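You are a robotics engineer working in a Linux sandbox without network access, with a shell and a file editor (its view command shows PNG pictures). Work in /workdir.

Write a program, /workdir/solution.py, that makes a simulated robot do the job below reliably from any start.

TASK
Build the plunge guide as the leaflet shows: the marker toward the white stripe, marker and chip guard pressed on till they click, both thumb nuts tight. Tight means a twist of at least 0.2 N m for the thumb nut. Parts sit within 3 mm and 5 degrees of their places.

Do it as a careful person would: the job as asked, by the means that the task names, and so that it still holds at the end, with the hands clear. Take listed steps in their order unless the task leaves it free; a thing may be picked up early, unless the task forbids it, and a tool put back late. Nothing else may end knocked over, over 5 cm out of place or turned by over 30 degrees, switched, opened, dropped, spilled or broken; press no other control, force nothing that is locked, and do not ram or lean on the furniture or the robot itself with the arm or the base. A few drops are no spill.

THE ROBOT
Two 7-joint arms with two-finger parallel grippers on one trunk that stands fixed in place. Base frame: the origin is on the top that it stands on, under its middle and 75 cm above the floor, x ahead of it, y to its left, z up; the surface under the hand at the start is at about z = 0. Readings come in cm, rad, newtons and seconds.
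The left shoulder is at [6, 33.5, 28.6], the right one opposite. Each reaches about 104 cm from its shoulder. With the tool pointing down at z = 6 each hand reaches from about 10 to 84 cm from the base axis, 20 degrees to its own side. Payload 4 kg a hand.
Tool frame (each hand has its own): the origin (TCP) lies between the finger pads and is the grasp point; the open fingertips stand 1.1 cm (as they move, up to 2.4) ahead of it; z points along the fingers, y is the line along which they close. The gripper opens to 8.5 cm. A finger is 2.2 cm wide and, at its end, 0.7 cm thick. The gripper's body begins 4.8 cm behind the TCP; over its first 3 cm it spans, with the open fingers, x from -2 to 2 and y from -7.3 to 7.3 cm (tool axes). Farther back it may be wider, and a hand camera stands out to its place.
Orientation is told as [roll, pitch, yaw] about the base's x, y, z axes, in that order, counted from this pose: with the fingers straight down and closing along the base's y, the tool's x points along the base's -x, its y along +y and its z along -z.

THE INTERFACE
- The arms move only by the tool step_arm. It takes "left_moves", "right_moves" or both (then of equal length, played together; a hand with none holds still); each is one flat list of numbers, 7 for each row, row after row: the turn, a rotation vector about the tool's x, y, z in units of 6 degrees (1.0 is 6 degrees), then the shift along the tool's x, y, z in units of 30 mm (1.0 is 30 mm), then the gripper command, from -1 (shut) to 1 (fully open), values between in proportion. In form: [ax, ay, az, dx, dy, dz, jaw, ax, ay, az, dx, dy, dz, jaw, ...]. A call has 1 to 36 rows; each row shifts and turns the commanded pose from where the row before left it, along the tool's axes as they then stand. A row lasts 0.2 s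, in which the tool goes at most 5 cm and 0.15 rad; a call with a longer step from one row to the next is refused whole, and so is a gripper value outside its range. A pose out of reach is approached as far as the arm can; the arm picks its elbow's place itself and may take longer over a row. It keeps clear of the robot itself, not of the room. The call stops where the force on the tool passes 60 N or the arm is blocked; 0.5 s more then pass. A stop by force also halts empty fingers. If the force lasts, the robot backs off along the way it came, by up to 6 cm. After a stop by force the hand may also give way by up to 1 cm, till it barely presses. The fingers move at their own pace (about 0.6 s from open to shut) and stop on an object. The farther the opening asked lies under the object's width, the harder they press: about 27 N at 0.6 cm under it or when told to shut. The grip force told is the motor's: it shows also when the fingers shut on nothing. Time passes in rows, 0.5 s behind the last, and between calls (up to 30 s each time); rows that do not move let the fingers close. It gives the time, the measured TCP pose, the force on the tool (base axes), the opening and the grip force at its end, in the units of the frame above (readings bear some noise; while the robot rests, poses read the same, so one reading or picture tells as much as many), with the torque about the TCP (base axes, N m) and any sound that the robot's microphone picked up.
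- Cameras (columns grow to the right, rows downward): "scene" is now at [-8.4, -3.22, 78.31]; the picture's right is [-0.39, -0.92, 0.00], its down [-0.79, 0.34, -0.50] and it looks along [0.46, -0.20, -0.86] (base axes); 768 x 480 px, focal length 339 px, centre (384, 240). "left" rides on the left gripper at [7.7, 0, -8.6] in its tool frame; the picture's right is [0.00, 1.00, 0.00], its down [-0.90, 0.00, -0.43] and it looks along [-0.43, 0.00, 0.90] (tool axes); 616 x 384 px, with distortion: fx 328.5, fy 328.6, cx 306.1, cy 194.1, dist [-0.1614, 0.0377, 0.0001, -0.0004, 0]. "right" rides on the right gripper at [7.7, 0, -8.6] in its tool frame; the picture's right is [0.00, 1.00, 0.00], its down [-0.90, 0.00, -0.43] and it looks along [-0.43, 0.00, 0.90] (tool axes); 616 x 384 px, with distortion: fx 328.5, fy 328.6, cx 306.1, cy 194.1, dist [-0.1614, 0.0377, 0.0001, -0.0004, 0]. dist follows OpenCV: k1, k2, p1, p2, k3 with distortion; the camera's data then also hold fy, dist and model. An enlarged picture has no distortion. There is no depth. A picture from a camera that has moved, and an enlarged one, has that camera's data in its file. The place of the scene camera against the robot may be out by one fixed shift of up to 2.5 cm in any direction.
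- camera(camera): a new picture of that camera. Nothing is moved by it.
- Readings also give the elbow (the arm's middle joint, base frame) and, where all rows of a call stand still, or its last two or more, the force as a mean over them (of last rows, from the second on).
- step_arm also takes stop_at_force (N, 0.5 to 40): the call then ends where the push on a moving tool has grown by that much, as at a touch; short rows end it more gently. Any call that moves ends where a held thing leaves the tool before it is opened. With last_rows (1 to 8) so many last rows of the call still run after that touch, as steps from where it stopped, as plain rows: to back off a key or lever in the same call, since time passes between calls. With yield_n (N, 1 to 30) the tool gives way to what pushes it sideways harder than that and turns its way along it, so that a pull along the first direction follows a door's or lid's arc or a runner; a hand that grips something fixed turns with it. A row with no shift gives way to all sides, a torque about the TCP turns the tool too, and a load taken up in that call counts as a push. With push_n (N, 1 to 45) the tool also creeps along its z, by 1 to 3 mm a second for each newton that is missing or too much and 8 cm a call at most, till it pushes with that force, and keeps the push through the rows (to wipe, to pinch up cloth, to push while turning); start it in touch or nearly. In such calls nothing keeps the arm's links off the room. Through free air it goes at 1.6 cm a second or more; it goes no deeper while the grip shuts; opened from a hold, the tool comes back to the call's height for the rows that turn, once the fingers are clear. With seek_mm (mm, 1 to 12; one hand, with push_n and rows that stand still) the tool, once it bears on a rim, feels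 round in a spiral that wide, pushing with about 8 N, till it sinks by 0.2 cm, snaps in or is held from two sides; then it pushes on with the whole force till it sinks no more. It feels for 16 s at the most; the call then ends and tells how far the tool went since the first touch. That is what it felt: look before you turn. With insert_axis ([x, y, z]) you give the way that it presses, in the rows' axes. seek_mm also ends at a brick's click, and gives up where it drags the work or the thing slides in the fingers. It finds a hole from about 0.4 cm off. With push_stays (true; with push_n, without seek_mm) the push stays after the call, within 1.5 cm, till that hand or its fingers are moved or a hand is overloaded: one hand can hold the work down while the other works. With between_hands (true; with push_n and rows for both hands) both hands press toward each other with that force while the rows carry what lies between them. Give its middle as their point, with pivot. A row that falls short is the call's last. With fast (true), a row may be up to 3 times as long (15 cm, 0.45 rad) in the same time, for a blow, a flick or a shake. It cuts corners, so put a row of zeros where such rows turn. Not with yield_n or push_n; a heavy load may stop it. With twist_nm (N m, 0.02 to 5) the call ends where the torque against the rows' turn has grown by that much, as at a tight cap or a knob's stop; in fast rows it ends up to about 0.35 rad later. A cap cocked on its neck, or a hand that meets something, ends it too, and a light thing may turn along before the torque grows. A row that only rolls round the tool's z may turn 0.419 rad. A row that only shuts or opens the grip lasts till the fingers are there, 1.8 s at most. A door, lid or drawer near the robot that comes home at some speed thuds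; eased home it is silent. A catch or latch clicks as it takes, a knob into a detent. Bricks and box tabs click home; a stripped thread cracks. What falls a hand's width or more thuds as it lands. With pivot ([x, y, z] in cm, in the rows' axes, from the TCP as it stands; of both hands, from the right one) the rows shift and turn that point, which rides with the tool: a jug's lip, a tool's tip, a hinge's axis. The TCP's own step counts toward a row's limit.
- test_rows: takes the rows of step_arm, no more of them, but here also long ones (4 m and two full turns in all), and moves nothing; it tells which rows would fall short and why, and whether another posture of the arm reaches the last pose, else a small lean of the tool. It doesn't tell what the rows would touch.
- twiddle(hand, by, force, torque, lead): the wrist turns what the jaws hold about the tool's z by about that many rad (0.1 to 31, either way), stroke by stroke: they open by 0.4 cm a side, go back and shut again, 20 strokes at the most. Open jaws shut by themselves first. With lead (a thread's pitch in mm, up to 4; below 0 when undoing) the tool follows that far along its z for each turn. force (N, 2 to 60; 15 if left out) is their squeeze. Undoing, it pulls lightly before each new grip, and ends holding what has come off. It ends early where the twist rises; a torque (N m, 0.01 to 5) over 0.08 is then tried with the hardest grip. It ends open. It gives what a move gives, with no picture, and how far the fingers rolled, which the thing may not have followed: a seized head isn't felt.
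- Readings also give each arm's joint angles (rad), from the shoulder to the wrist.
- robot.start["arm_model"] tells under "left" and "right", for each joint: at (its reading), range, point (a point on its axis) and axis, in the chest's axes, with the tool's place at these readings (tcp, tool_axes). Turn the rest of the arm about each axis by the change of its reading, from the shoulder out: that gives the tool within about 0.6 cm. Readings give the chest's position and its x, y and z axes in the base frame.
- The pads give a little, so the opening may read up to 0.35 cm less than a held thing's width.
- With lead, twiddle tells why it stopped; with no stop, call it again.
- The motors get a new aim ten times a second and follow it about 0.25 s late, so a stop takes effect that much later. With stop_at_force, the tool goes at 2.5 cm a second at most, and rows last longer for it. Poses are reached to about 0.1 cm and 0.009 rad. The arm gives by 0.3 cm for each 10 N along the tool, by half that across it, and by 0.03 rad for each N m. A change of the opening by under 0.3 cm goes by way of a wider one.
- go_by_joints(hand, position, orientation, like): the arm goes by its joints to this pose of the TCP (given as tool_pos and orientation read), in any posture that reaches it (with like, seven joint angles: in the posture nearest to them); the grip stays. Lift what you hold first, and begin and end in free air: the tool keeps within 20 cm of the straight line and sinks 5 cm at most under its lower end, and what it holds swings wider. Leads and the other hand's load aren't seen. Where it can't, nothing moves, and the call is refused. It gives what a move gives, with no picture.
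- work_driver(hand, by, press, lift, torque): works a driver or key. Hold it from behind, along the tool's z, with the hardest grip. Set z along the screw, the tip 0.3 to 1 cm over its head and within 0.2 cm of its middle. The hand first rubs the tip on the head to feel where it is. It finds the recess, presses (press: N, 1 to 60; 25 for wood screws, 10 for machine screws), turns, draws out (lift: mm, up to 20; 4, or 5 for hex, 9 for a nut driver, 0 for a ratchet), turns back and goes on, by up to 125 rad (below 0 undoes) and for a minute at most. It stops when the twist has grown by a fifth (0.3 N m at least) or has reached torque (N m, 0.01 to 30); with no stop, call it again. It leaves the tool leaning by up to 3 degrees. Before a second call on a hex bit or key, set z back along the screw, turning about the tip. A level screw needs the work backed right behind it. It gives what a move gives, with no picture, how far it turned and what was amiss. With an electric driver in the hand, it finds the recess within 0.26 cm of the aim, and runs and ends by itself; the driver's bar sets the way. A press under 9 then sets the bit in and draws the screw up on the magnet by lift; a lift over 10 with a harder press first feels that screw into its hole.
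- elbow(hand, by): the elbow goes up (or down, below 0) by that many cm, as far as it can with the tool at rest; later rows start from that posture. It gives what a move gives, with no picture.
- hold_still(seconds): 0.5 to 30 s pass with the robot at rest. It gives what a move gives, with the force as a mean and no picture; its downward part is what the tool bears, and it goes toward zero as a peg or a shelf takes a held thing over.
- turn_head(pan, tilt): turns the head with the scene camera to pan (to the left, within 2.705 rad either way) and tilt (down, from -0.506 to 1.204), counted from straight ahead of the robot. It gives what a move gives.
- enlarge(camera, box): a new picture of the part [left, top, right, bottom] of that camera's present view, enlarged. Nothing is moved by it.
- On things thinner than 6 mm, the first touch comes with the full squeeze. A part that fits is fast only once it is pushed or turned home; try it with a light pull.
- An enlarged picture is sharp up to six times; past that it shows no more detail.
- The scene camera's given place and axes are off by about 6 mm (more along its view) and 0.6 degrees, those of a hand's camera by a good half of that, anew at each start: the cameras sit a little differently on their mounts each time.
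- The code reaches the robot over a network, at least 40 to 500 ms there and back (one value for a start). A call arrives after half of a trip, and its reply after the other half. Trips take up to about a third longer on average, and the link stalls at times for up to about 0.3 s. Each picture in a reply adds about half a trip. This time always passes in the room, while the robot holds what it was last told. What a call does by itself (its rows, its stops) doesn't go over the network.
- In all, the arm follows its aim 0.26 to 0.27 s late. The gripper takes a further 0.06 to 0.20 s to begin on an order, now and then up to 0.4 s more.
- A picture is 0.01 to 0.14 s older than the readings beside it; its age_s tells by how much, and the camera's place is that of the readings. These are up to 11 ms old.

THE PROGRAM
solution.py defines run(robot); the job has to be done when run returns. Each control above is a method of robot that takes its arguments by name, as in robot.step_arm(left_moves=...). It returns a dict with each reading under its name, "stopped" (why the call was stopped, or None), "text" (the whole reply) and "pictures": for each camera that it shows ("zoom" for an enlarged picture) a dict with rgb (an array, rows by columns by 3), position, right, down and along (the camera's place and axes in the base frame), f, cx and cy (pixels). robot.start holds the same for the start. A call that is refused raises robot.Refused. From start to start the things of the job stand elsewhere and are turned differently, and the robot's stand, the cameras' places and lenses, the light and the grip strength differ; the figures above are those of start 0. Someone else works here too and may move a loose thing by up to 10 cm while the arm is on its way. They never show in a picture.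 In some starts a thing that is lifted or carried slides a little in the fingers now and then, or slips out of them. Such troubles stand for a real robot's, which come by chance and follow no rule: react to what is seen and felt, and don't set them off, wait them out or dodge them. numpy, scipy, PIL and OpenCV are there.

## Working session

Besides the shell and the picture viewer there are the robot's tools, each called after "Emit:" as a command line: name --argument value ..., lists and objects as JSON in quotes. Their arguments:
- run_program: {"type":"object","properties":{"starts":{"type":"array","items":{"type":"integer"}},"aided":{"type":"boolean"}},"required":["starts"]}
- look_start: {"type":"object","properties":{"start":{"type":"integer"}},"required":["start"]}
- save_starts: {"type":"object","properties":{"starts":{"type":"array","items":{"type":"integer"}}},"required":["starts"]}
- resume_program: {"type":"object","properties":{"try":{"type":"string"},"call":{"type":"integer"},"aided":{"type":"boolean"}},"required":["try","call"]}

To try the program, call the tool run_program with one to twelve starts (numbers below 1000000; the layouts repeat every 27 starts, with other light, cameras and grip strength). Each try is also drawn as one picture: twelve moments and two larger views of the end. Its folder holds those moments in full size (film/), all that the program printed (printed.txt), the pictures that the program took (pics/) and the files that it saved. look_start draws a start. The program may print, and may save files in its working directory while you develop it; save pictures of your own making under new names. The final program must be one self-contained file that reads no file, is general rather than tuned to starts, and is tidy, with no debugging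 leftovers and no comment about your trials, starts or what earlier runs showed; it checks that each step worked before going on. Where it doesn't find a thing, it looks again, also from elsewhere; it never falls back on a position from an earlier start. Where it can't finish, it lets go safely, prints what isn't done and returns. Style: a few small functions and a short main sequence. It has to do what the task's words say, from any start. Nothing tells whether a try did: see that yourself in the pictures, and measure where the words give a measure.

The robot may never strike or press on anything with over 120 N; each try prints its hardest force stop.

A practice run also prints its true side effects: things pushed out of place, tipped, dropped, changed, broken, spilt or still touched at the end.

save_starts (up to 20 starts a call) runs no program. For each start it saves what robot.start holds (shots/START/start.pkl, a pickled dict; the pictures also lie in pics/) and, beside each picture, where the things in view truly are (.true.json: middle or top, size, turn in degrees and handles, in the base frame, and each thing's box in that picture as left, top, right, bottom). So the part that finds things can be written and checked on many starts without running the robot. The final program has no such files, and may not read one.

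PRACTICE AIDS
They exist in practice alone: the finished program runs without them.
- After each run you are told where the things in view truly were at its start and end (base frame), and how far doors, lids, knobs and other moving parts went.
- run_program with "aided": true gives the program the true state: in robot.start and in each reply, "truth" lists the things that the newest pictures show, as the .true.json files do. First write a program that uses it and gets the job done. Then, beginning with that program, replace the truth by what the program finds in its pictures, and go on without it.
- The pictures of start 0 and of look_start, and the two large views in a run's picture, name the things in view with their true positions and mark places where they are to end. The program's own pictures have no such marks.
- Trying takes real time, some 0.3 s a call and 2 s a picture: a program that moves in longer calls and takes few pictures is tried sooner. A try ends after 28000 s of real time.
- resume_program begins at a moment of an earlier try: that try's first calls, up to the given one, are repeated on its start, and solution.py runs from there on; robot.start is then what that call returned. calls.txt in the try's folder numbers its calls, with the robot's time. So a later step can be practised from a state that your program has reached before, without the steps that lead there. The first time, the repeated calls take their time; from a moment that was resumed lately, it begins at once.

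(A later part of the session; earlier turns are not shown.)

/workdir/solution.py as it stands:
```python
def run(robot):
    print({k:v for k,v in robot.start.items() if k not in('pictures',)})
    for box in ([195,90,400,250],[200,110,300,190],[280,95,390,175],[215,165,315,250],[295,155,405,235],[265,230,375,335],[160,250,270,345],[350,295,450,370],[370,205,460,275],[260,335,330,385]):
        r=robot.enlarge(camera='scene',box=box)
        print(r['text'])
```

View /tmp/a.png

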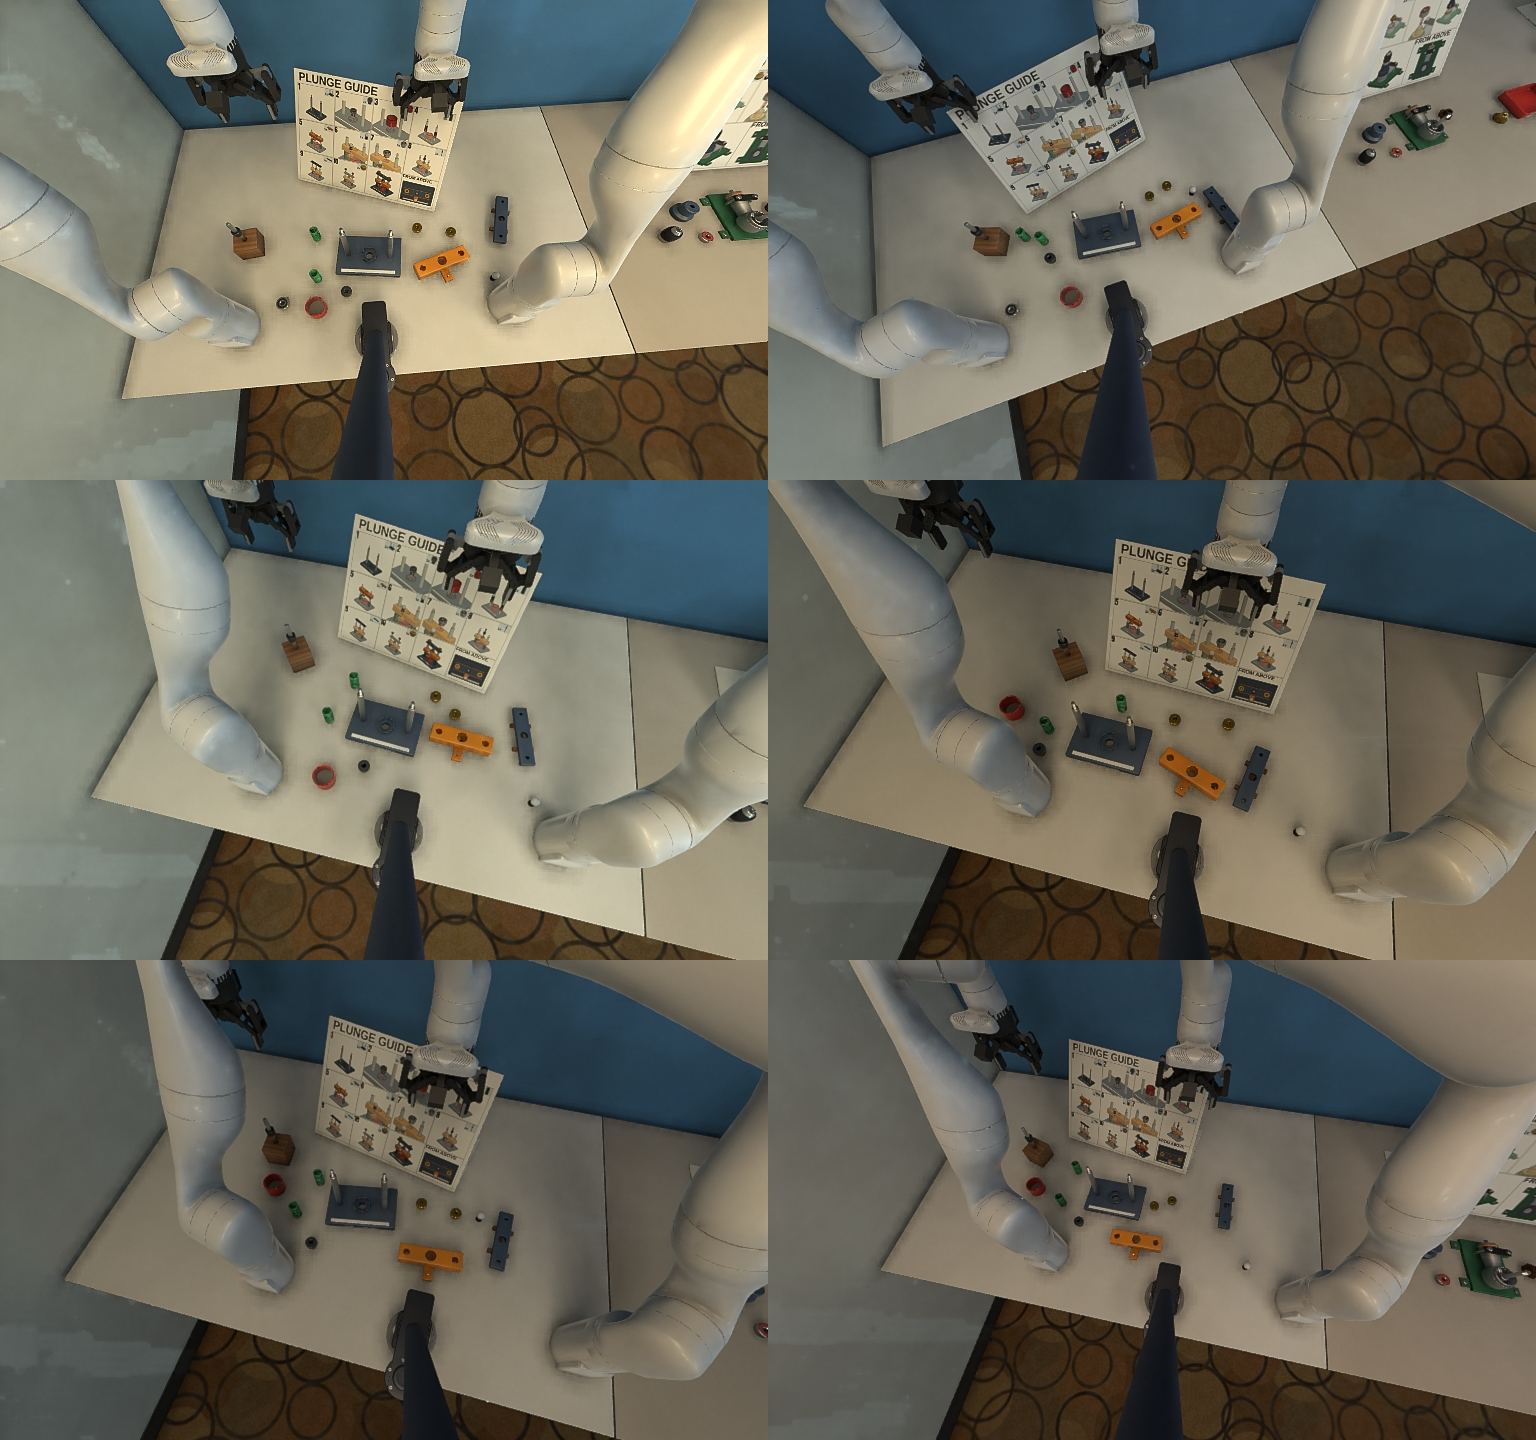

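View /tmp/b.png

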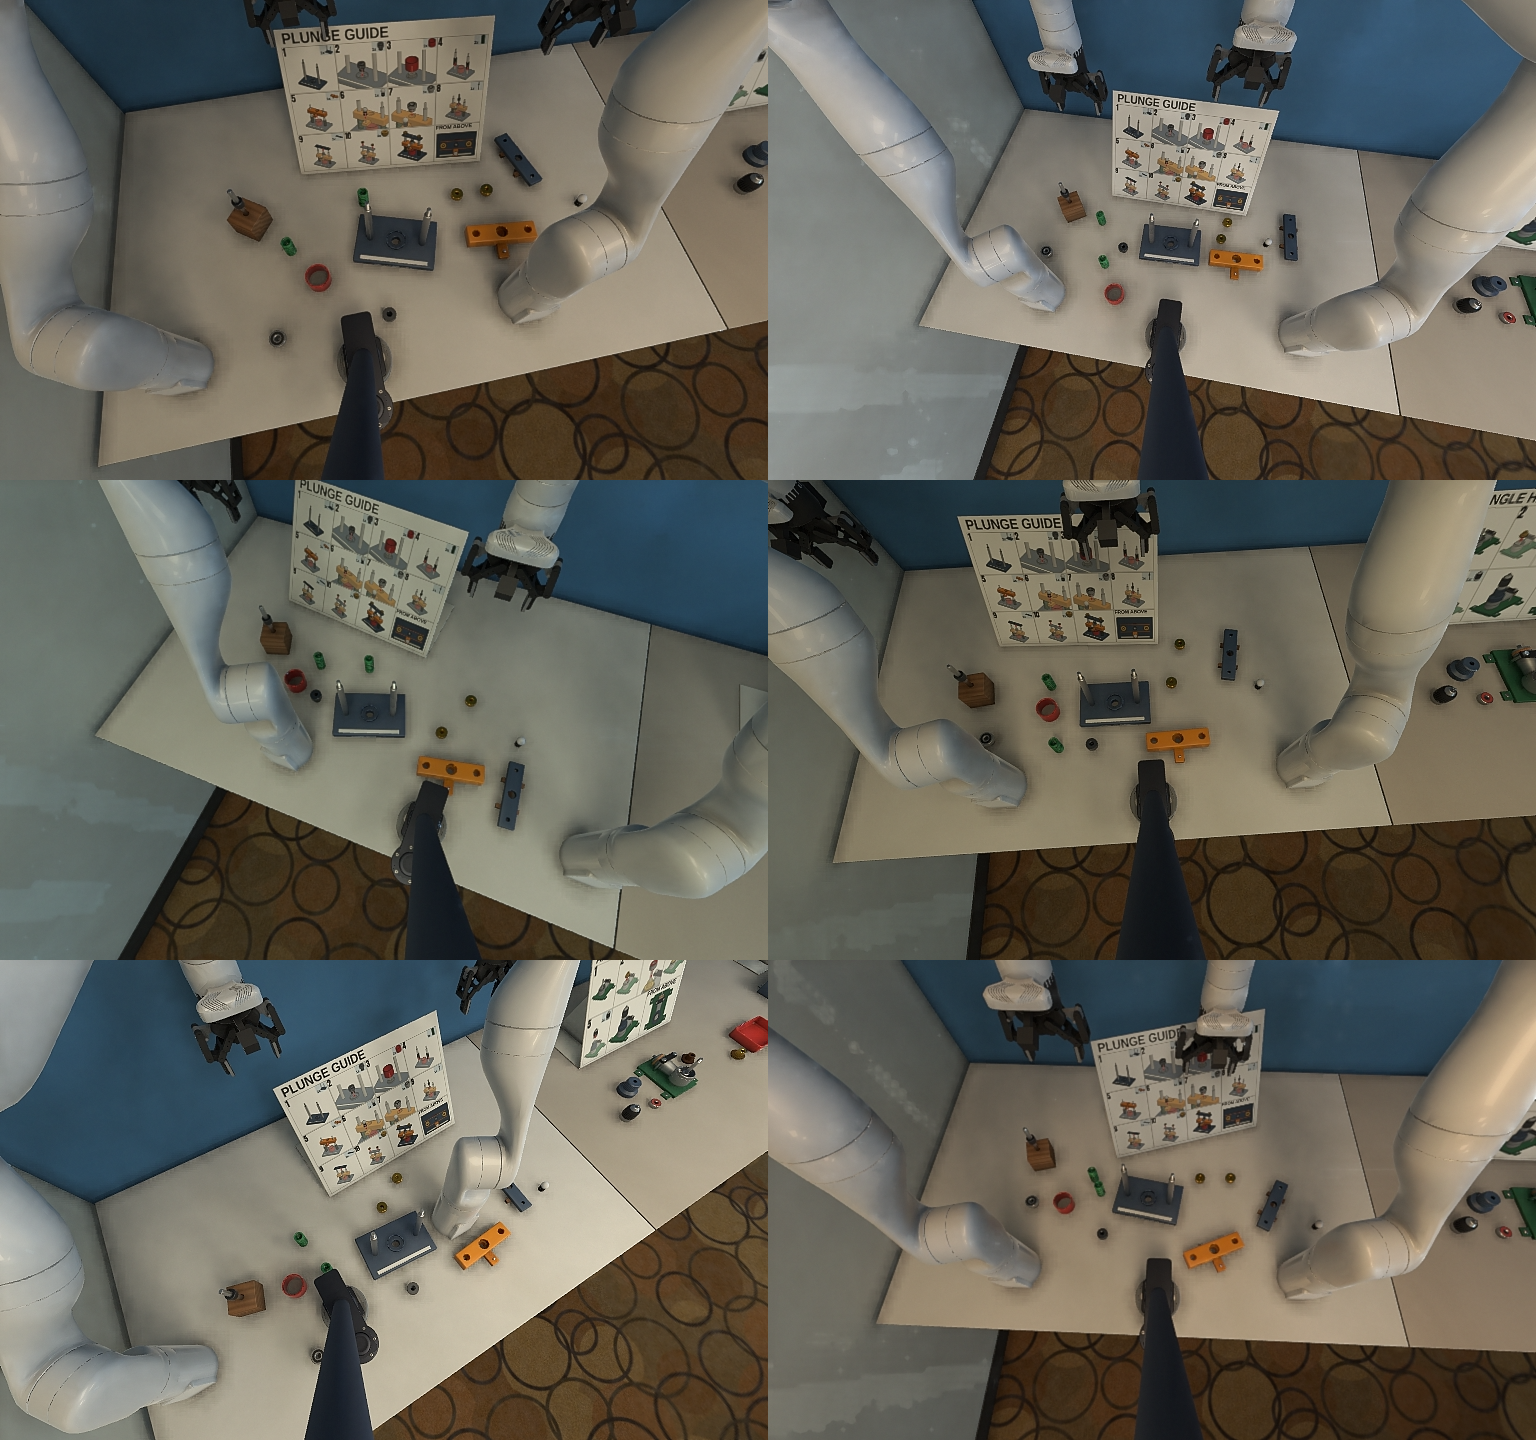

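```bash
cd /workdir; mkdir -p dev; cat > dev/lib0.py <<'E'
import time, pickle
import numpy as np, cv2
from scipy.spatial.transform import Rotation as Rot
R0=np.diag([-1.,1,-1])
def rz(a): return Rot.from_rotvec([0,0,a]).as_matrix()
def ry(a): return Rot.from_rotvec([0,a,0]).as_matrix()
def rx(a): return Rot.from_rotvec([a,0,0]).as_matrix()
def down(yaw,tilt=0): return rz(yaw)@R0@ry(tilt)
LOG=[]
class Arm:
    def __init__(s,robot,side):
        s.robot,s.side=robot,side; s.jaw=1.; s.take(robot.start)
        s.jaw=min(1,s.width/8.5*2-1)
    def take(s,r):
        s.r=r; k=s.side+'_'
        if k+'tool_pos' in r:
            s.p=np.array(r[k+'tool_pos']); s.R=Rot.from_euler('xyz',r[k+'orientation']).as_matrix()@R0
            s.width=r[k+'grip_width']; s.q=np.array(r[k+'joint angles']); s.f=np.array(r[k+'ft_force'])
        return r
    def rows(s,p,R,step=4.,turn=.14,p0=None,R_0=None):
        p0=s.p if p0 is None else p0; Ra=s.R if R_0 is None else R_0
        rv=Rot.from_matrix(Ra.T@R).as_rotvec(); d=np.array(p,float)-p0
        n=max(1,int(np.ceil(max(np.linalg.norm(d)/step,np.linalg.norm(rv)/turn))))
        out=[]
        for i in range(n):
            Ri=Ra@Rot.from_rotvec(rv*i/n).as_matrix()
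            out.append([*(rv/n/np.radians(6)),*(Ri.T@d/n/3),s.jaw])
        return out
    def play(s,rows,**kw):
        for i in range(0,len(rows),36):
            t=time.time()
            r=s.take(s.robot.step_arm(**{s.side+'_moves':[float(v) for row in rows[i:i+36] for v in row]},**kw))
            if r['stopped']: print('  STOPPED',r['stopped']); break
        return r
    def move(s,p,R=None,step=4.,**kw):
        R=s.R if R is None else R
        r=s.play(s.rows(p,R,step),**kw)
        print(s.side,'move',np.round(p,2),'err',np.round(s.p-p,2),np.round(Rot.from_matrix(s.R@R.T).as_rotvec(),3),'f',s.f,'w',s.width,'q',s.q,'t',r['time_s'])
        return r
    def grip(s,w):
        s.jaw=float(np.clip(w/8.5*2-1,-1,1)); return s.play([[0]*6+[s.jaw]])
    def snap(s,box=None,tag=''):
        r=s.robot.camera(camera=s.side) if box is None else s.robot.enlarge(camera=s.side,box=[int(b) for b in box])
        pic=list(r['pictures'].values())[0]
        LOG.append(dict(side=s.side,p=s.p,R=s.R,w=s.width,tag=tag,pic=pic,truth=r.get('truth')))
        return pic
def save(): pickle.dump(LOG,open('log.pkl','wb'))
def truth(r,name):
    return [t for t in r['truth'] if name in t['name']]
E
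cat > dev/e1.py <<'E'
def run(robot):
    L,Rr=Arm(robot,'left'),Arm(robot,'right')
    t=time.time(); r=L.move([35,20,33],down(0)); print('dt',time.time()-t, list(r.keys()), list(r['pictures'].keys())); print(r['text'])
    for k in range(3): L.move([35,20,33],down(0))
    t=time.time(); r=robot.camera(camera='left'); print('dt',time.time()-t, list(r.keys()),{k:v for k,v in r['pictures']['left'].items() if k!='rgb'}); print(r['text'])
    t=time.time(); r=robot.enlarge(camera='left',box=[200,100,354,196]); print('dt',time.time()-t, list(r.keys()),{k:v for k,v in r['pictures']['zoom'].items() if k!='rgb'}); print(r['text'])
    Rr.move([30,-35,35],down(0))
    L.move([22,0,30],down(0)); L.snap()
    rows=L.rows([8,20,5],down(0))
    r=robot.test_rows(left_moves=[float(v) for x in rows for v in x]); print(r)
    rows=L.rows([25,5,25],down(-2))
    r=robot.test_rows(left_moves=[float(v) for x in rows for v in x]); print(r)
    rows=L.rows([25,5,25],down(2))
    r=robot.test_rows(left_moves=[float(v) for x in rows for v in x]); print(r)
    r=robot.go_by_joints(hand='left',position=[25,5,30],orientation=[0,0,1.5]); print(r['text']); L.take(r); L.snap()
    r=robot.go_by_joints(hand='left',position=[22,0,30],orientation=[0,0,3.1]); print(r['text']); L.take(r); L.snap()
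    r=robot.turn_head(pan=0,tilt=1.2); print(r['text'],list(r['pictures']))
    save()
E
cat dev/lib0.py dev/e1.py > solution.py
```

```text
(no output)
```

Emit:
run_program --starts '[1]' --aided true

```text
start 1: the program ran to its end; ended at 21 s after 17 calls; force stops 0; side effects: none; picture: runs/004_start1/film.png
truly, at the start (base frame, cm): plunge guide base middle [21.8, 0.5, 8.6], turned -97.0 degrees; drill bush middle [12.3, 6.8, 1.4], turned -95.0 degrees; green spring middle [28.7, 14.6, 2.8], turned -65.0 degrees; green spring middle [16.8, 14.4, 2.8], turned -56.0 degrees; guide carriage middle [16.8, -18.8, 1.5], turned -73.0 degrees; flanged bearing middle [10.7, 22.7, 1.2], turned -69.0 degrees; drill spindle middle [27.2, 32.2, 7.8], turned -83.0 degrees; guide bridge middle [29.5, -36.9, 1.6], turned -16.0 degrees; chip guard middle [9.0, 14.4, 1.7], turned -108.0 degrees; tracking marker middle [13.3, -31.4, 1.7], turned -84.0 degrees; thumb nut middle [29.0, -13.3, 0.9], turned -87.0 degrees; thumb nut middle [26.9, -22.4, 0.9], turned -69.0 degrees; leaflet middle [50.3, -2.5, 13.3], turned -111.0 degrees; spindle stand middle [27.2, 32.1, 3.0], turned -83.0 degrees; bridge rest middle [29.5, -36.9, 0.5], turned -18.0 degrees
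truly, at the end (base frame, cm): plunge guide base middle [21.8, 0.5, 8.6], turned -97.0 degrees; drill bush middle [12.3, 6.8, 1.4], turned -95.0 degrees; green spring middle [28.7, 14.6, 2.8], turned -65.0 degrees; green spring middle [16.8, 14.4, 2.8], turned -56.0 degrees; guide carriage middle [16.8, -18.8, 1.5], turned -73.0 degrees; flanged bearing middle [10.7, 22.7, 1.2], turned -69.0 degrees; drill spindle middle [27.2, 32.2, 7.8], turned -83.0 degrees; guide bridge middle [29.5, -36.9, 1.6], turned -16.0 degrees; chip guard middle [9.0, 14.4, 1.7], turned -108.0 degrees; tracking marker middle [13.3, -31.4, 1.7], turned -84.0 degrees; thumb nut middle [29.0, -13.3, 0.9], turned -87.0 degrees; thumb nut middle [26.9, -22.4, 0.9], turned -69.0 degrees; bridge rest middle [29.5, -36.9, 0.5], turned -18.0 degrees; leaflet middle [50.3, -2.5, 13.3], turned -111.0 degrees; spindle stand middle [27.2, 32.1, 3.0], turned -83.0 degrees
 {'name': 'leaflet', 'centre': [50.3, -2.5, 13.3], 'size': [42.0, 19.3, 26.5], 'yaw': -111.0, 'tilt': 0, 'foot_top_z': [0.0, 26.5]}, {'name': 'spindle stand', 'centre': [27.2, 32.1, 3.0], 'size': [6.0, 6.0, 6.0], 'yaw': -83.0, 'tilt': 0, 'foot_top_z': [0.0, 6.0]}], 'pictures': {}}
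time_s: 14.1
left_tool_pos: [25.04, 4.99, 29.96]
left_orientation: [0.002, 0.002, 1.496]
left_ft_force: [-0.5, 0.1, 0.1]
left_ft_torque: [-0.04, 0.01, -0.04]
left_grip_width: 8.55
left_gripper_force: 0.1
left_joint angles: [0.82, 0.099, -0.161, 1.782, 0.014, 1.264, 0.66]
left_elbow: [9.33, 30.22, 70.6]
right_tool_pos: [29.93, -35.06, 34.96]
right_orientation: [0.0, 0.0, 0.0]
right_ft_force: [-1.5, -0.4, -0.5]
right_ft_torque: [0.0, 0.02, 0.02]
right_grip_width: 8.51
right_gripper_force: 0.0
right_joint angles: [0.569, -0.218, 0.511, 1.887, 0.106, 1.447, 3.06]
right_elbow: [-1.33, -38.27, 69.69]
chest position: [-0.0, -0.01, 28.59]
chest axes: [[1.0, 0.0, 0.0], [0.0, 1.0, 0.0], [0.0, 0.0, 1.0]]
head pan, tilt: [-0.077, 1.155]
time_s: 19.9
left_tool_pos: [22.03, -0.04, 29.99]
left_orientation: [0.0, -0.003, 3.103]
left_ft_force: [0.5, -1.3, 0.1]
left_ft_torque: [-0.02, 0.02, -0.02]
left_grip_width: 8.55
left_gripper_force: 0.0
left_joint angles: [1.464, 0.159, 0.415, 1.719, -0.072, 1.278, -0.993]
left_elbow: [7.17, 26.17, 70.04]
right_tool_pos: [29.93, -35.06, 34.96]
right_orientation: [0.0, 0.0, 0.0]
right_ft_force: [-0.8, 0.5, -0.5]
right_ft_torque: [0.01, -0.05, -0.03]
right_grip_width: 8.51
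right_gripper_force: 0.0
right_joint angles: [0.569, -0.218, 0.511, 1.887, 0.106, 1.447, 3.06]
right_elbow: [-1.33, -38.27, 69.69]
chest position: [-0.0, -0.01, 28.59]
chest axes: [[1.0, 0.0, 0.0], [0.0, 1.0, 0.0], [0.0, 0.0, 1.0]]
head pan, tilt: [-0.077, 1.155]
time_s: 21.4
left_tool_pos: [22.03, -0.04, 29.99]
left_orientation: [0.0, -0.003, 3.103]
left_ft_force: [-0.3, 0.1, -0.3]
left_ft_torque: [0.03, -0.02, 0.04]
left_grip_width: 8.55
left_gripper_force: 0.1
left_joint angles: [1.464, 0.159, 0.415, 1.719, -0.072, 1.278, -0.993]
left_elbow: [7.17, 26.17, 70.04]
right_tool_pos: [29.93, -35.06, 34.95]
right_orientation: [0.0, 0.0, 0.0]
right_ft_force: [0.5, -1.3, 0.5]
right_ft_torque: [-0.01, 0.01, 0.01]
right_grip_width: 8.51
right_gripper_force: 0.1
right_joint angles: [0.569, -0.218, 0.511, 1.887, 0.106, 1.447, 3.06]
right_elbow: [-1.33, -38.27, 69.69]
chest position: [-0.0, -0.01, 28.59]
chest axes: [[1.0, 0.0, 0.0], [0.0, 1.0, 0.0], [0.0, 0.0, 1.0]]
head pan, tilt: [-0.002, 1.201] []
```

```bash
cd /workdir; cut -c1-700 runs/004_start1/printed.txt | head -90; cat runs/004_start1/calls.txt | cut -c1-200; ls -R runs/004_start1
```

```text
left move [35 20 33] err [-0.08  0.02 -0.1 ] [ 0.003 -0.004  0.   ] f [-0.5 -0.4  0.5] w 8.55 q [-0.731  0.148 -1.292  1.74   0.152  1.36   2.553] t 1.1
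dt 0.8907549381256104 ['stopped', 'text', 'time_s', 'left_tool_pos', 'left_orientation', 'left_ft_force', 'left_ft_torque', 'left_grip_width', 'left_gripper_force', 'left_joint angles', 'left_elbow', 'right_tool_pos', 'right_orientation', 'right_ft_force', 'right_ft_torque', 'right_grip_width', 'right_gripper_force', 'right_joint angles', 'right_elbow', "left joints allow a turn about the tool's z of", 'chest position', 'chest axes', 'head pan, tilt', 'truth', 'pictures'] []
time_s: 1.1
left_tool_pos: [34.92, 20.02, 32.9]
left_orientation: [0.003, -0.004, 0.0]
left_ft_force: [-0.5, -0.4, 0.5]
left_ft_torque: [-0.01, 0.0, -0.02]
left_grip_width: 8.55
left_gripper_force: 0.1
left_joint angles: [-0.731, 0.148, -1.292, 1.74, 0.152, 1.36, 2.553]
left_elbow: [9.49, 37.66, 70.1]
right_tool_pos: [43.6, -14.62, 28.13]
right_orientation: [0.0, 0.0, 0.0]
right_ft_force: [-0.3, 0.5, 0.4]
right_ft_torque: [0.02, 0.01, 0.02]
right_grip_width: 8.51
right_gripper_force: 0.1
right_joint angles: [-0.002, 0.356, -0.63, 1.583, 0.216, 1.274, 2.478]
right_elbow: [20.19, -33.6, 68.18]
left joints allow a turn about the tool's z of: [1.571, -5.76]
chest position: [-0.0, -0.01, 28.59]
chest axes: [[1.0, 0.0, 0.0], [0.0, 1.0, 0.0], [0.0, 0.0, 1.0]]
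head pan, tilt: [-0.077, 1.155]
left move [35 20 33] err [ 0.09 -0.01  0.08] [ 0.002  0.007 -0.   ] f [-0.4 -1.  -0.1] w 8.55 q [-0.707  0.171 -1.283  1.724  0.164  1.379  2.538] t 1.9
left move [35 20 33] err [-0.01 -0.02 -0.03] [0. 0. 0.] f [ 0.6 -0.3 -0.7] w 8.55 q [-0.726  0.155 -1.29   1.735  0.154  1.365  2.552] t 2.8
left move [35 20 33] err [-0.01 -0.03 -0.02] [ 0.    -0.001  0.   ] f [ 0.7 -0.3 -0.8] w 8.55 q [-0.726  0.155 -1.29   1.735  0.154  1.365  2.55 ] t 3.7
dt 1.0852992534637451 ['stopped', 'text', 'taken', 'truth', 'pictures'] {'position': array([27.28, 20.03, 41.59]), 'right': array([-4.e-04,  1.e+00,  1.e-03]), 'down': array([ 9.019e-01, -1.000e-04,  4.320e-01]), 'along': array([ 0.432 ,  0.001 , -0.9019]), 'f': 328.5, 'cx': 306.1, 'cy': 194.1, 'fy': 328.6, 'dist': array([-1.614e-01,  3.770e-02,  1.000e-04, -4.000e-04,  0.000e+00]), 'model': 'radial', 'age_s': 0.036}
taken
dt 0.821575403213501 ['stopped', 'text', '3.89 times; it has an f, cx and cy of its own', 'truth', 'pictures'] {'position': array([27.28, 20.04, 41.59]), 'right': array([-4.e-04,  1.e+00,  1.e-03]), 'down': array([ 9.019e-01, -1.000e-04,  4.320e-01]), 'along': array([ 0.432 ,  0.001 , -0.9019]), 'f': 1277.5, 'cx': 425.9, 'cy': 377.3, 'age_s': 0.028}
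3.89 times; it has an f, cx and cy of its own
right move [ 30 -35  35] err [-0.09 -0.09 -0.04] [ 0.003 -0.002  0.   ] f [ 0.3 -1.8 -0.1] w 8.51 q [ 0.572 -0.222  0.517  1.888  0.106  1.445  3.061] t 7.2
left move [22  0 30] err [ 0.   -0.01  0.17] [-0.003 -0.002  0.002] f [ 0.2 -0.4  0.2] w 8.55 q [ 0.248  0.342 -1.159  1.682  0.323  1.326  1.676] t 9.5
{'stopped': None, 'text': 'left hand would fall short: row 7, 8, 9 (row 7: joint 4 at its end (1 is at the shoulder); short by 1.4 cm and 0.0 rad; no clear posture reaches the last pose from here; it does with the tool turned by [0.367, 0.367, 0.0] rad about the base axes)', 'left hand would fall short': 'row 7, 8, 9 (row 7: joint 4 at its end (1 is at the shoulder); short by 1.4 cm and 0.0 rad; no clear posture reaches the last pose from here; it does with the tool turned by [0.367, 0.367, 0.0] rad about the base axes)', 'truth': [{'name': 'plunge guide base', 'centre': [21.8, 0.5, 8.6], 'size': [17.0, 11.0, 17.2], 'yaw': -97.0, 'tilt': 0, 'foot_top_z': [0.0, 17.2]}, {'name': 'drill bush', 
{'stopped': None, 'text': 'every row is in reach', 'every row is in reach': '', 'truth': [{'name': 'plunge guide base', 'centre': [21.8, 0.5, 8.6], 'size': [17.0, 11.0, 17.2], 'yaw': -97.0, 'tilt': 0, 'foot_top_z': [0.0, 17.2]}, {'name': 'drill bush', 'centre': [12.3, 6.8, 1.4], 'size': [2.7, 2.7, 2.8], 'yaw': -95.0, 'tilt': 0, 'foot_top_z': [0.0, 2.8]}, {'name': 'green spring', 'centre': [28.7, 14.6, 2.8], 'size': [2.3, 2.3, 5.5], 'yaw': -65.0, 'tilt': 0, 'foot_top_z': [0.0, 5.5]}, {'name': 'green spring', 'centre': [16.8, 14.4, 2.8], 'size': [2.3, 2.3, 5.5], 'yaw': -56.0, 'tilt': 0, 'foot_top_z': [0.0, 5.5]}, {'name': 'guide carriage', 'centre': [16.8, -18.8, 1.5], 'size': [14.6, 7.2, 3.0]
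{'stopped': None, 'text': 'every row is in reach', 'every row is in reach': '', 'truth': [{'name': 'plunge guide base', 'centre': [21.8, 0.5, 8.6], 'size': [17.0, 11.0, 17.2], 'yaw': -97.0, 'tilt': 0, 'foot_top_z': [0.0, 17.2]}, {'name': 'drill bush', 'centre': [12.3, 6.8, 1.4], 'size': [2.7, 2.7, 2.8], 'yaw': -95.0, 'tilt': 0, 'foot_top_z': [0.0, 2.8]}, {'name': 'green spring', 'centre': [28.7, 14.6, 2.8], 'size': [2.3, 2.3, 5.5], 'yaw': -65.0, 'tilt': 0, 'foot_top_z': [0.0, 5.5]}, {'name': 'green spring', 'centre': [16.8, 14.4, 2.8], 'size': [2.3, 2.3, 5.5], 'yaw': -56.0, 'tilt': 0, 'foot_top_z': [0.0, 5.5]}, {'name': 'guide carriage', 'centre': [16.8, -18.8, 1.5], 'size': [14.6, 7.2, 3.0]
time_s: 14.1
left_tool_pos: [25.04, 4.99, 29.96]
left_orientation: [0.002, 0.002, 1.496]
left_ft_force: [-0.5, 0.1, 0.1]
left_ft_torque: [-0.04, 0.01, -0.04]
left_grip_width: 8.55
left_gripper_force: 0.1
left_joint angles: [0.82, 0.099, -0.161, 1.782, 0.014, 1.264, 0.66]
left_elbow: [9.33, 30.22, 70.6]
right_tool_pos: [29.93, -35.06, 34.96]
right_orientation: [0.0, 0.0, 0.0]
right_ft_force: [-1.5, -0.4, -0.5]
right_ft_torque: [0.0, 0.02, 0.02]
right_grip_width: 8.51
right_gripper_force: 0.0
right_joint angles: [0.569, -0.218, 0.511, 1.887, 0.106, 1.447, 3.06]
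right_elbow: [-1.33, -38.27, 69.69]
chest position: [-0.0, -0.01, 28.59]
chest axes: [[1.0, 0.0, 0.0], [0.0, 1.0, 0.0], [0.0, 0.0, 1.0]]
head pan, tilt: [-0.077, 1.155]
time_s: 19.9
left_tool_pos: [22.03, -0.04, 29.99]
left_orientation: [0.0, -0.003, 3.103]
left_ft_force: [0.5, -1.3, 0.1]
left_ft_torque: [-0.02, 0.02, -0.02]
left_grip_width: 8.55
left_gripper_force: 0.0
left_joint angles: [1.464, 0.159, 0.415, 1.719, -0.072, 1.278, -0.993]
left_elbow: [7.17, 26.17, 70.04]
right_tool_pos: [29.93, -35.06, 34.96]
right_orientation: [0.0, 0.0, 0.0]
right_ft_force: [-0.8, 0.5, -0.5]
right_ft_torque: [0.01, -0.05, -0.03]
right_grip_width: 8.51
right_gripper_force: 0.0
right_joint angles: [0.569, -0.218, 0.511, 1.887, 0.106, 1.447, 3.06]
right_elbow: [-1.33, -38.27, 69.69]
chest position: [-0.0, -0.01, 28.59]
chest axes: [[1.0, 0.0, 0.0], [0.0, 1.0, 0.0], [0.0, 0.0, 1.0]]
head pan, tilt: [-0.077, 1.155]
time_s: 21.4
left_tool_pos: [22.03, -0.04, 29.99]
left_orientation: [0.0, -0.003, 3.103]
left_ft_force: [-0.3, 0.1, -0.3]
left_ft_torque: [0.03, -0.02, 0.04]
left_grip_width: 8.55
left_gripper_force: 0.1
left_joint angles: [1.464, 0.159, 0.415, 1.719, -0.072, 1.278, -0.993]
left_elbow: [7.17, 26.17, 70.04]
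right_tool_pos: [29.93, -35.06, 34.95]
right_orientation: [0.0, 0.0, 0.0]
right_ft_force: [0.5, -1.3, 0.5]
right_ft_torque: [-0.01, 0.01, 0.01]
right_grip_width: 8.51
right_gripper_force: 0.1
1 1.1 s step_arm
2 1.9 s step_arm
3 2.8 s step_arm
4 3.7 s step_arm
5 3.9 s camera
6 4.1 s enlarge
7 7.2 s step_arm
8 9.5 s step_arm
9 9.6 s camera
10 9.9 s test_rows
11 10.1 s test_rows
12 10.2 s test_rows
13 14.1 s go_by_joints
14 14.3 s camera
15 19.9 s go_by_joints
16 20.1 s camera
17 21.4 s turn_head
runs/004_start1:
calls.txt
film
film.png
log.pkl
pics
printed.txt
solution.py

runs/004_start1/film:
00_0s.png
01_0s.png
02_7s.png
03_7s.png
04_7s.png
05_14s.png
06_14s.png
07_20s.png
08_20s.png
09_20s.png
10_21s.png
11_21s.png

runs/004_start1/pics:
000_left.json
000_left.png
000_right.json
000_right.png
000_scene.json
000_scene.png
005_left.json
005_left.png
006_zoom.json
006_zoom.png
010_left.json
010_left.png
016_left.json
016_left.png
019_left.json
019_left.png
```

View /workdir/runs/004_start1/film.png

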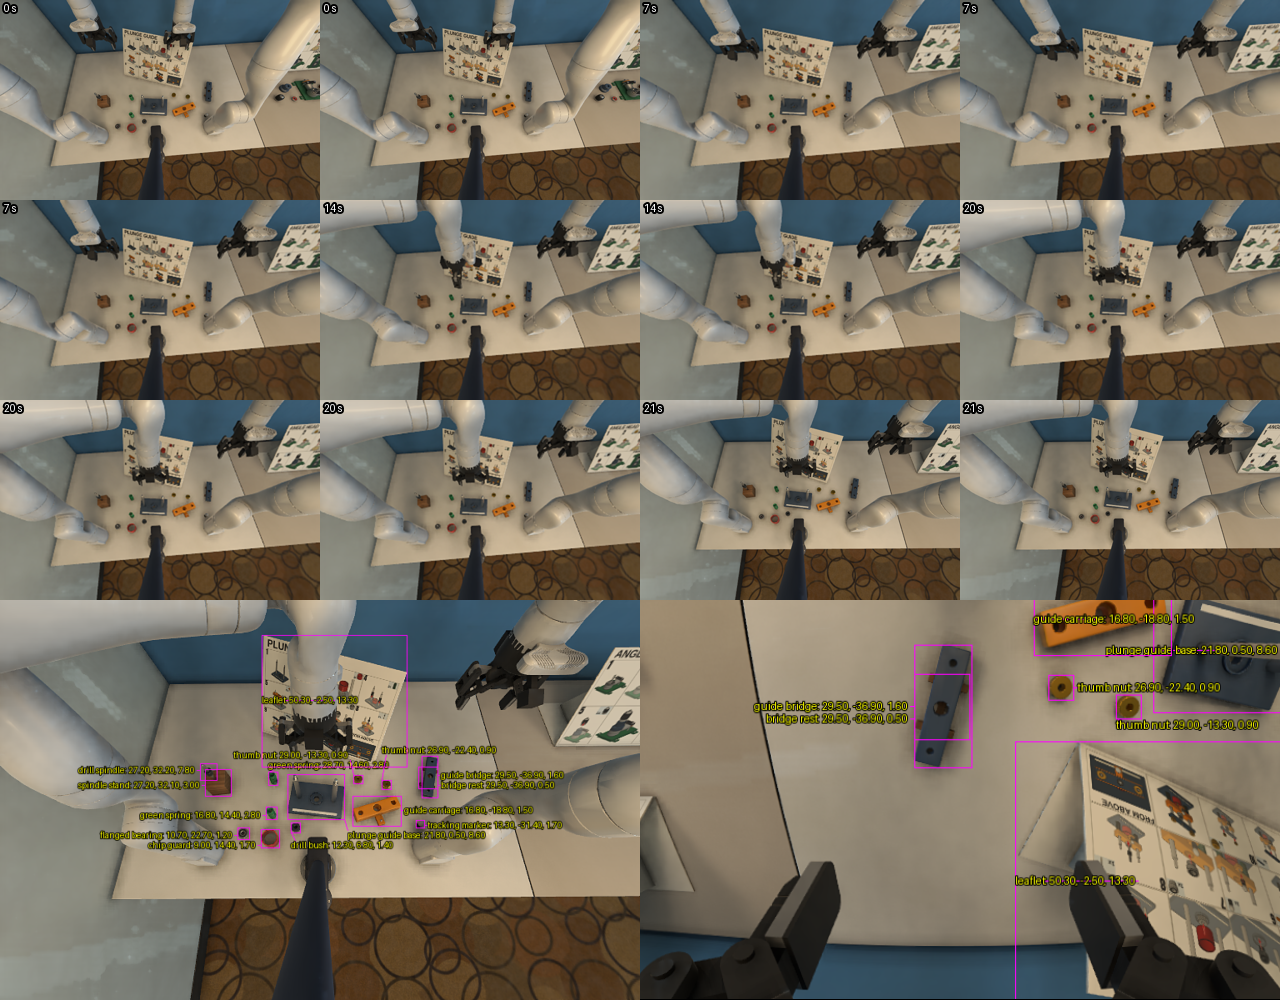

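```bash
cd /workdir; cat >> dev/lib0.py <<'E'
CAM=np.array([7.7,0,-8.6]); ALONG=np.array([-.43,0,.903])
def goj(a,p,R,like=None):
    o=Rot.from_matrix(R@R0).as_euler('xyz')
    kw={} if like is None else dict(like=list(map(float,like)))
    r=a.take(a.robot.go_by_joints(hand=a.side,position=list(map(float,p)),orientation=list(map(float,o)),**kw)); print(a.side,'goj',np.round(p,1),a.p,a.q,r['stopped']); return r
def lookpose(x,R,dist):
    return np.array(x)-R@ALONG*dist-R@CAM
def zoom(a,x,half,tag=''):
    c=a.p+a.R@CAM; Rc=a.R@np.array([[0,1,0],[-.903,0,-.43],[-.43,0,.903]]).T
    v=Rc.T@(np.array(x)-c); u=v[:2]/v[2]; u=u*(1-.1614*(u@u)+.0377*(u@u)**2)*328.5+[306,194]
    h=half/v[2]*328.5
    return a.snap([max(0,u[0]-1.6*h),max(0,u[1]-h),min(616,u[0]+1.6*h),min(384,u[1]+h)],tag)
E
cat > dev/e2.py <<'E'
def run(robot):
    L,Rr=Arm(robot,'left'),Arm(robot,'right')
    def look(a,x,R,dist,half,tag,high=30):
        p=lookpose(x,R,dist)
        try:
            if a.p[2]<high-1: a.move([a.p[0],a.p[1],high])
            goj(a,[p[0],p[1],max(high,p[2])],R); a.move(p,R); a.move(p,R)
            zoom(a,x,half,tag)
        except robot.Refused as e: print('refused',tag,e)
    goj(Rr,[30,-40,35],down(np.pi))
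    T=lambda n,i=0:np.array(truth(robot.start,n)[i]['centre'])
    b=T('base'); 
    for yaw in (np.pi,np.pi/2,1.5*np.pi):
        look(L,[b[0],b[1],5],down(yaw),30,9,'base'); zoom(L,[b[0],b[1],1.5],3,'basec')
        for s in(1,-1): zoom(L,[b[0]+s*5.5*np.cos(np.radians(-97)),b[1]+s*5.5*np.sin(np.radians(-97)),16],2.5,'post')
    for n,i,half in (('spring',0,3.5),('spindle',0,8),('guard',0,3.5),('bush',0,2.5)):
        look(L,T(n,i),down(np.pi),30,half,n)
    # side views from a tilted hand
    for n,i,half in (('spring',0,3.5),('spindle',0,8),('guard',0,3.5),('bush',0,2.5),('bearing',0,2.5),('base',0,10)):
        look(L,T(n,i),down(np.pi,-.55),38,half,n+'_side',high=34)
    L.move([L.p[0],L.p[1],35]); goj(L,[30,40,35],down(np.pi))
    for n,i,half in (('carriage',0,6),('bridge',0,7),('marker',0,2.5),('nut',0,2.5)):
        look(Rr,T(n,i),down(np.pi),30,half,n)
        look(Rr,T(n,i),down(np.pi,-.55),36,half,n+'_side',high=34)
    save()
E
cat dev/lib0.py dev/e2.py > solution.py
```

```text
(no output)
```

Emit:
run_program --starts '[1]' --aided true

```text
start 1: the program ran to its end; ended at 134 s after 97 calls; force stops 0; side effects: none; picture: runs/005_start1/film.png
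truly, at the start (base frame, cm): plunge guide base middle [21.8, 0.5, 8.6], turned -97.0 degrees; drill bush middle [12.3, 6.8, 1.4], turned -95.0 degrees; green spring middle [28.7, 14.6, 2.8], turned -65.0 degrees; green spring middle [16.8, 14.4, 2.8], turned -56.0 degrees; guide carriage middle [16.8, -18.8, 1.5], turned -73.0 degrees; flanged bearing middle [10.7, 22.7, 1.2], turned -69.0 degrees; drill spindle middle [27.2, 32.2, 7.8], turned -83.0 degrees; guide bridge middle [29.5, -36.9, 1.6], turned -16.0 degrees; chip guard middle [9.0, 14.4, 1.7], turned -108.0 degrees; tracking marker middle [13.3, -31.4, 1.7], turned -84.0 degrees; thumb nut middle [29.0, -13.3, 0.9], turned -87.0 degrees; thumb nut middle [26.9, -22.4, 0.9], turned -69.0 degrees; leaflet middle [50.3, -2.5, 13.3], turned -111.0 degrees; spindle stand middle [27.2, 32.1, 3.0], turned -83.0 degrees; bridge rest middle [29.5, -36.9, 0.5], turned -18.0 degrees
truly, at the end (base frame, cm): plunge guide base middle [21.8, 0.5, 8.6], turned -97.0 degrees; drill bush middle [12.3, 6.8, 1.4], turned -95.0 degrees; green spring middle [28.7, 14.6, 2.8], turned -65.0 degrees; green spring middle [16.8, 14.4, 2.8], turned -56.0 degrees; guide carriage middle [16.8, -18.8, 1.5], turned -73.0 degrees; flanged bearing middle [10.7, 22.7, 1.2], turned -69.0 degrees; drill spindle middle [27.2, 32.2, 7.8], turned -83.0 degrees; guide bridge middle [29.5, -36.9, 1.6], turned -16.0 degrees; chip guard middle [9.0, 14.4, 1.7], turned -108.0 degrees; tracking marker middle [13.3, -31.4, 1.7], turned -84.0 degrees; thumb nut middle [29.0, -13.3, 0.9], turned -87.0 degrees; thumb nut middle [26.9, -22.4, 0.9], turned -69.0 degrees; leaflet middle [52.0, -3.5, 13.3], turned -107.0 degrees; spindle stand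 middle [27.2, 32.1, 3.0], turned -83.0 degrees; bridge rest middle [29.5, -36.9, 0.5], turned -18.0 degrees
ne
right move [ 34.7  -36.9   20.09] err [-0.02 -0.03  0.03] [-0.     0.004  0.   ] f [ 0.2  0.  -0.6] w 8.51 q [-1.450e-01  1.010e-01 -7.000e-03  2.133e+00  2.000e-03  9.090e-01
  1.380e-01] t 110.9
right move [ 34.7  -36.9   20.09] err [-0.03 -0.03  0.04] [-0.     0.002  0.   ] f [ 0.7 -0.2  0.2] w 8.51 q [-1.450e-01  9.900e-02 -7.000e-03  2.135e+00  2.000e-03  9.080e-01
  1.380e-01] t 111.8
right move [ 34.67 -36.93  34.  ] err [-0.07  0.05  0.05] [-0.002 -0.011 -0.   ] f [ 1.1  0.2 -0.3] w 8.51 q [-0.141 -0.056 -0.002  1.805  0.     1.384  0.14 ] t 113.6
refused bridge_side it found no way there; nothing moved
right goj [ 18.5 -31.4  30. ] [ 18.47 -31.38  30.  ] [ 0.044 -0.452 -0.031  2.197 -0.019  1.396 -0.07 ] None
right move [ 18.5  -31.4   20.19] err [-0.02 -0.15  0.06] [-0.003  0.005  0.   ] f [-0.1  0.3  0.3] w 8.51 q [ 0.038 -0.328 -0.049  2.478 -0.016  0.997 -0.077] t 116.9
right move [ 18.5  -31.4   20.19] err [-0.04  0.05 -0.07] [-0.003 -0.007 -0.001] f [0.8 0.  0.3] w 8.51 q [ 0.04  -0.335 -0.061  2.487 -0.017  0.984 -0.087] t 117.8
right move [ 18.46 -31.35  34.  ] err [ 0.09 -0.05  0.02] [-0.001 -0.003 -0.001] f [-0.2 -0.7  0.4] w 8.51 q [ 0.042 -0.469 -0.038  2.075 -0.014  1.525 -0.079] t 119.6
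right goj [ 32.4 -31.4  34. ] [ 32.47 -31.39  34.03] [-0.021  0.3   -0.075  1.541 -0.009  1.848 -0.054] None
right move [ 32.43 -31.4   18.02] err [-0.21 -0.04 -0.07] [0.002 0.002 0.001] f [-0.1 -0.1 -0.5] w 8.51 q [-0.016  0.487 -0.068  1.84   0.003  1.368 -0.054] t 124.2
right move [ 32.43 -31.4   18.02] err [ 0.01 -0.01 -0.05] [ 0.002 -0.002  0.003] f [-1.1 -0.3  0.2] w 8.51 q [-0.016  0.487 -0.07   1.834  0.003  1.368 -0.054] t 125.0
right move [ 32.44 -31.41  30.  ] err [0.04 0.   0.17] [ 0.    -0.005 -0.002] f [-0.4 -0.1 -0.7] w 8.51 q [-0.017  0.326 -0.07   1.63  -0.007  1.728 -0.052] t 126.8
right goj [ 34.2 -13.3  30. ] [ 34.23 -13.27  30.  ] [ 0.45   0.113 -0.175  1.765  0.023  1.265 -0.628] None
right move [ 34.2  -13.3   19.39] err [-0.09  0.03  0.01] [ 0.003 -0.002 -0.007] f [0.4 0.3 0.1] w 8.51 q [ 0.463  0.234 -0.175  2.     0.049  0.909 -0.668] t 130.6
right move [ 34.2  -13.3   19.39] err [0.03 0.01 0.02] [ 0.003 -0.004  0.004] f [ 0.   0.  -0.6] w 8.51 q [ 0.459  0.234 -0.175  1.998  0.049  0.909 -0.656] t 131.5
right move [ 34.23 -13.29  34.  ] err [ 0.02 -0.04 -0.02] [-0.     0.002 -0.002] f [ 0.1 -0.3 -0.4] w 8.51 q [ 0.442  0.087 -0.178  1.663  0.014  1.389 -0.618] t 133.4
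refused nut_side it found no way there; nothing moved
```

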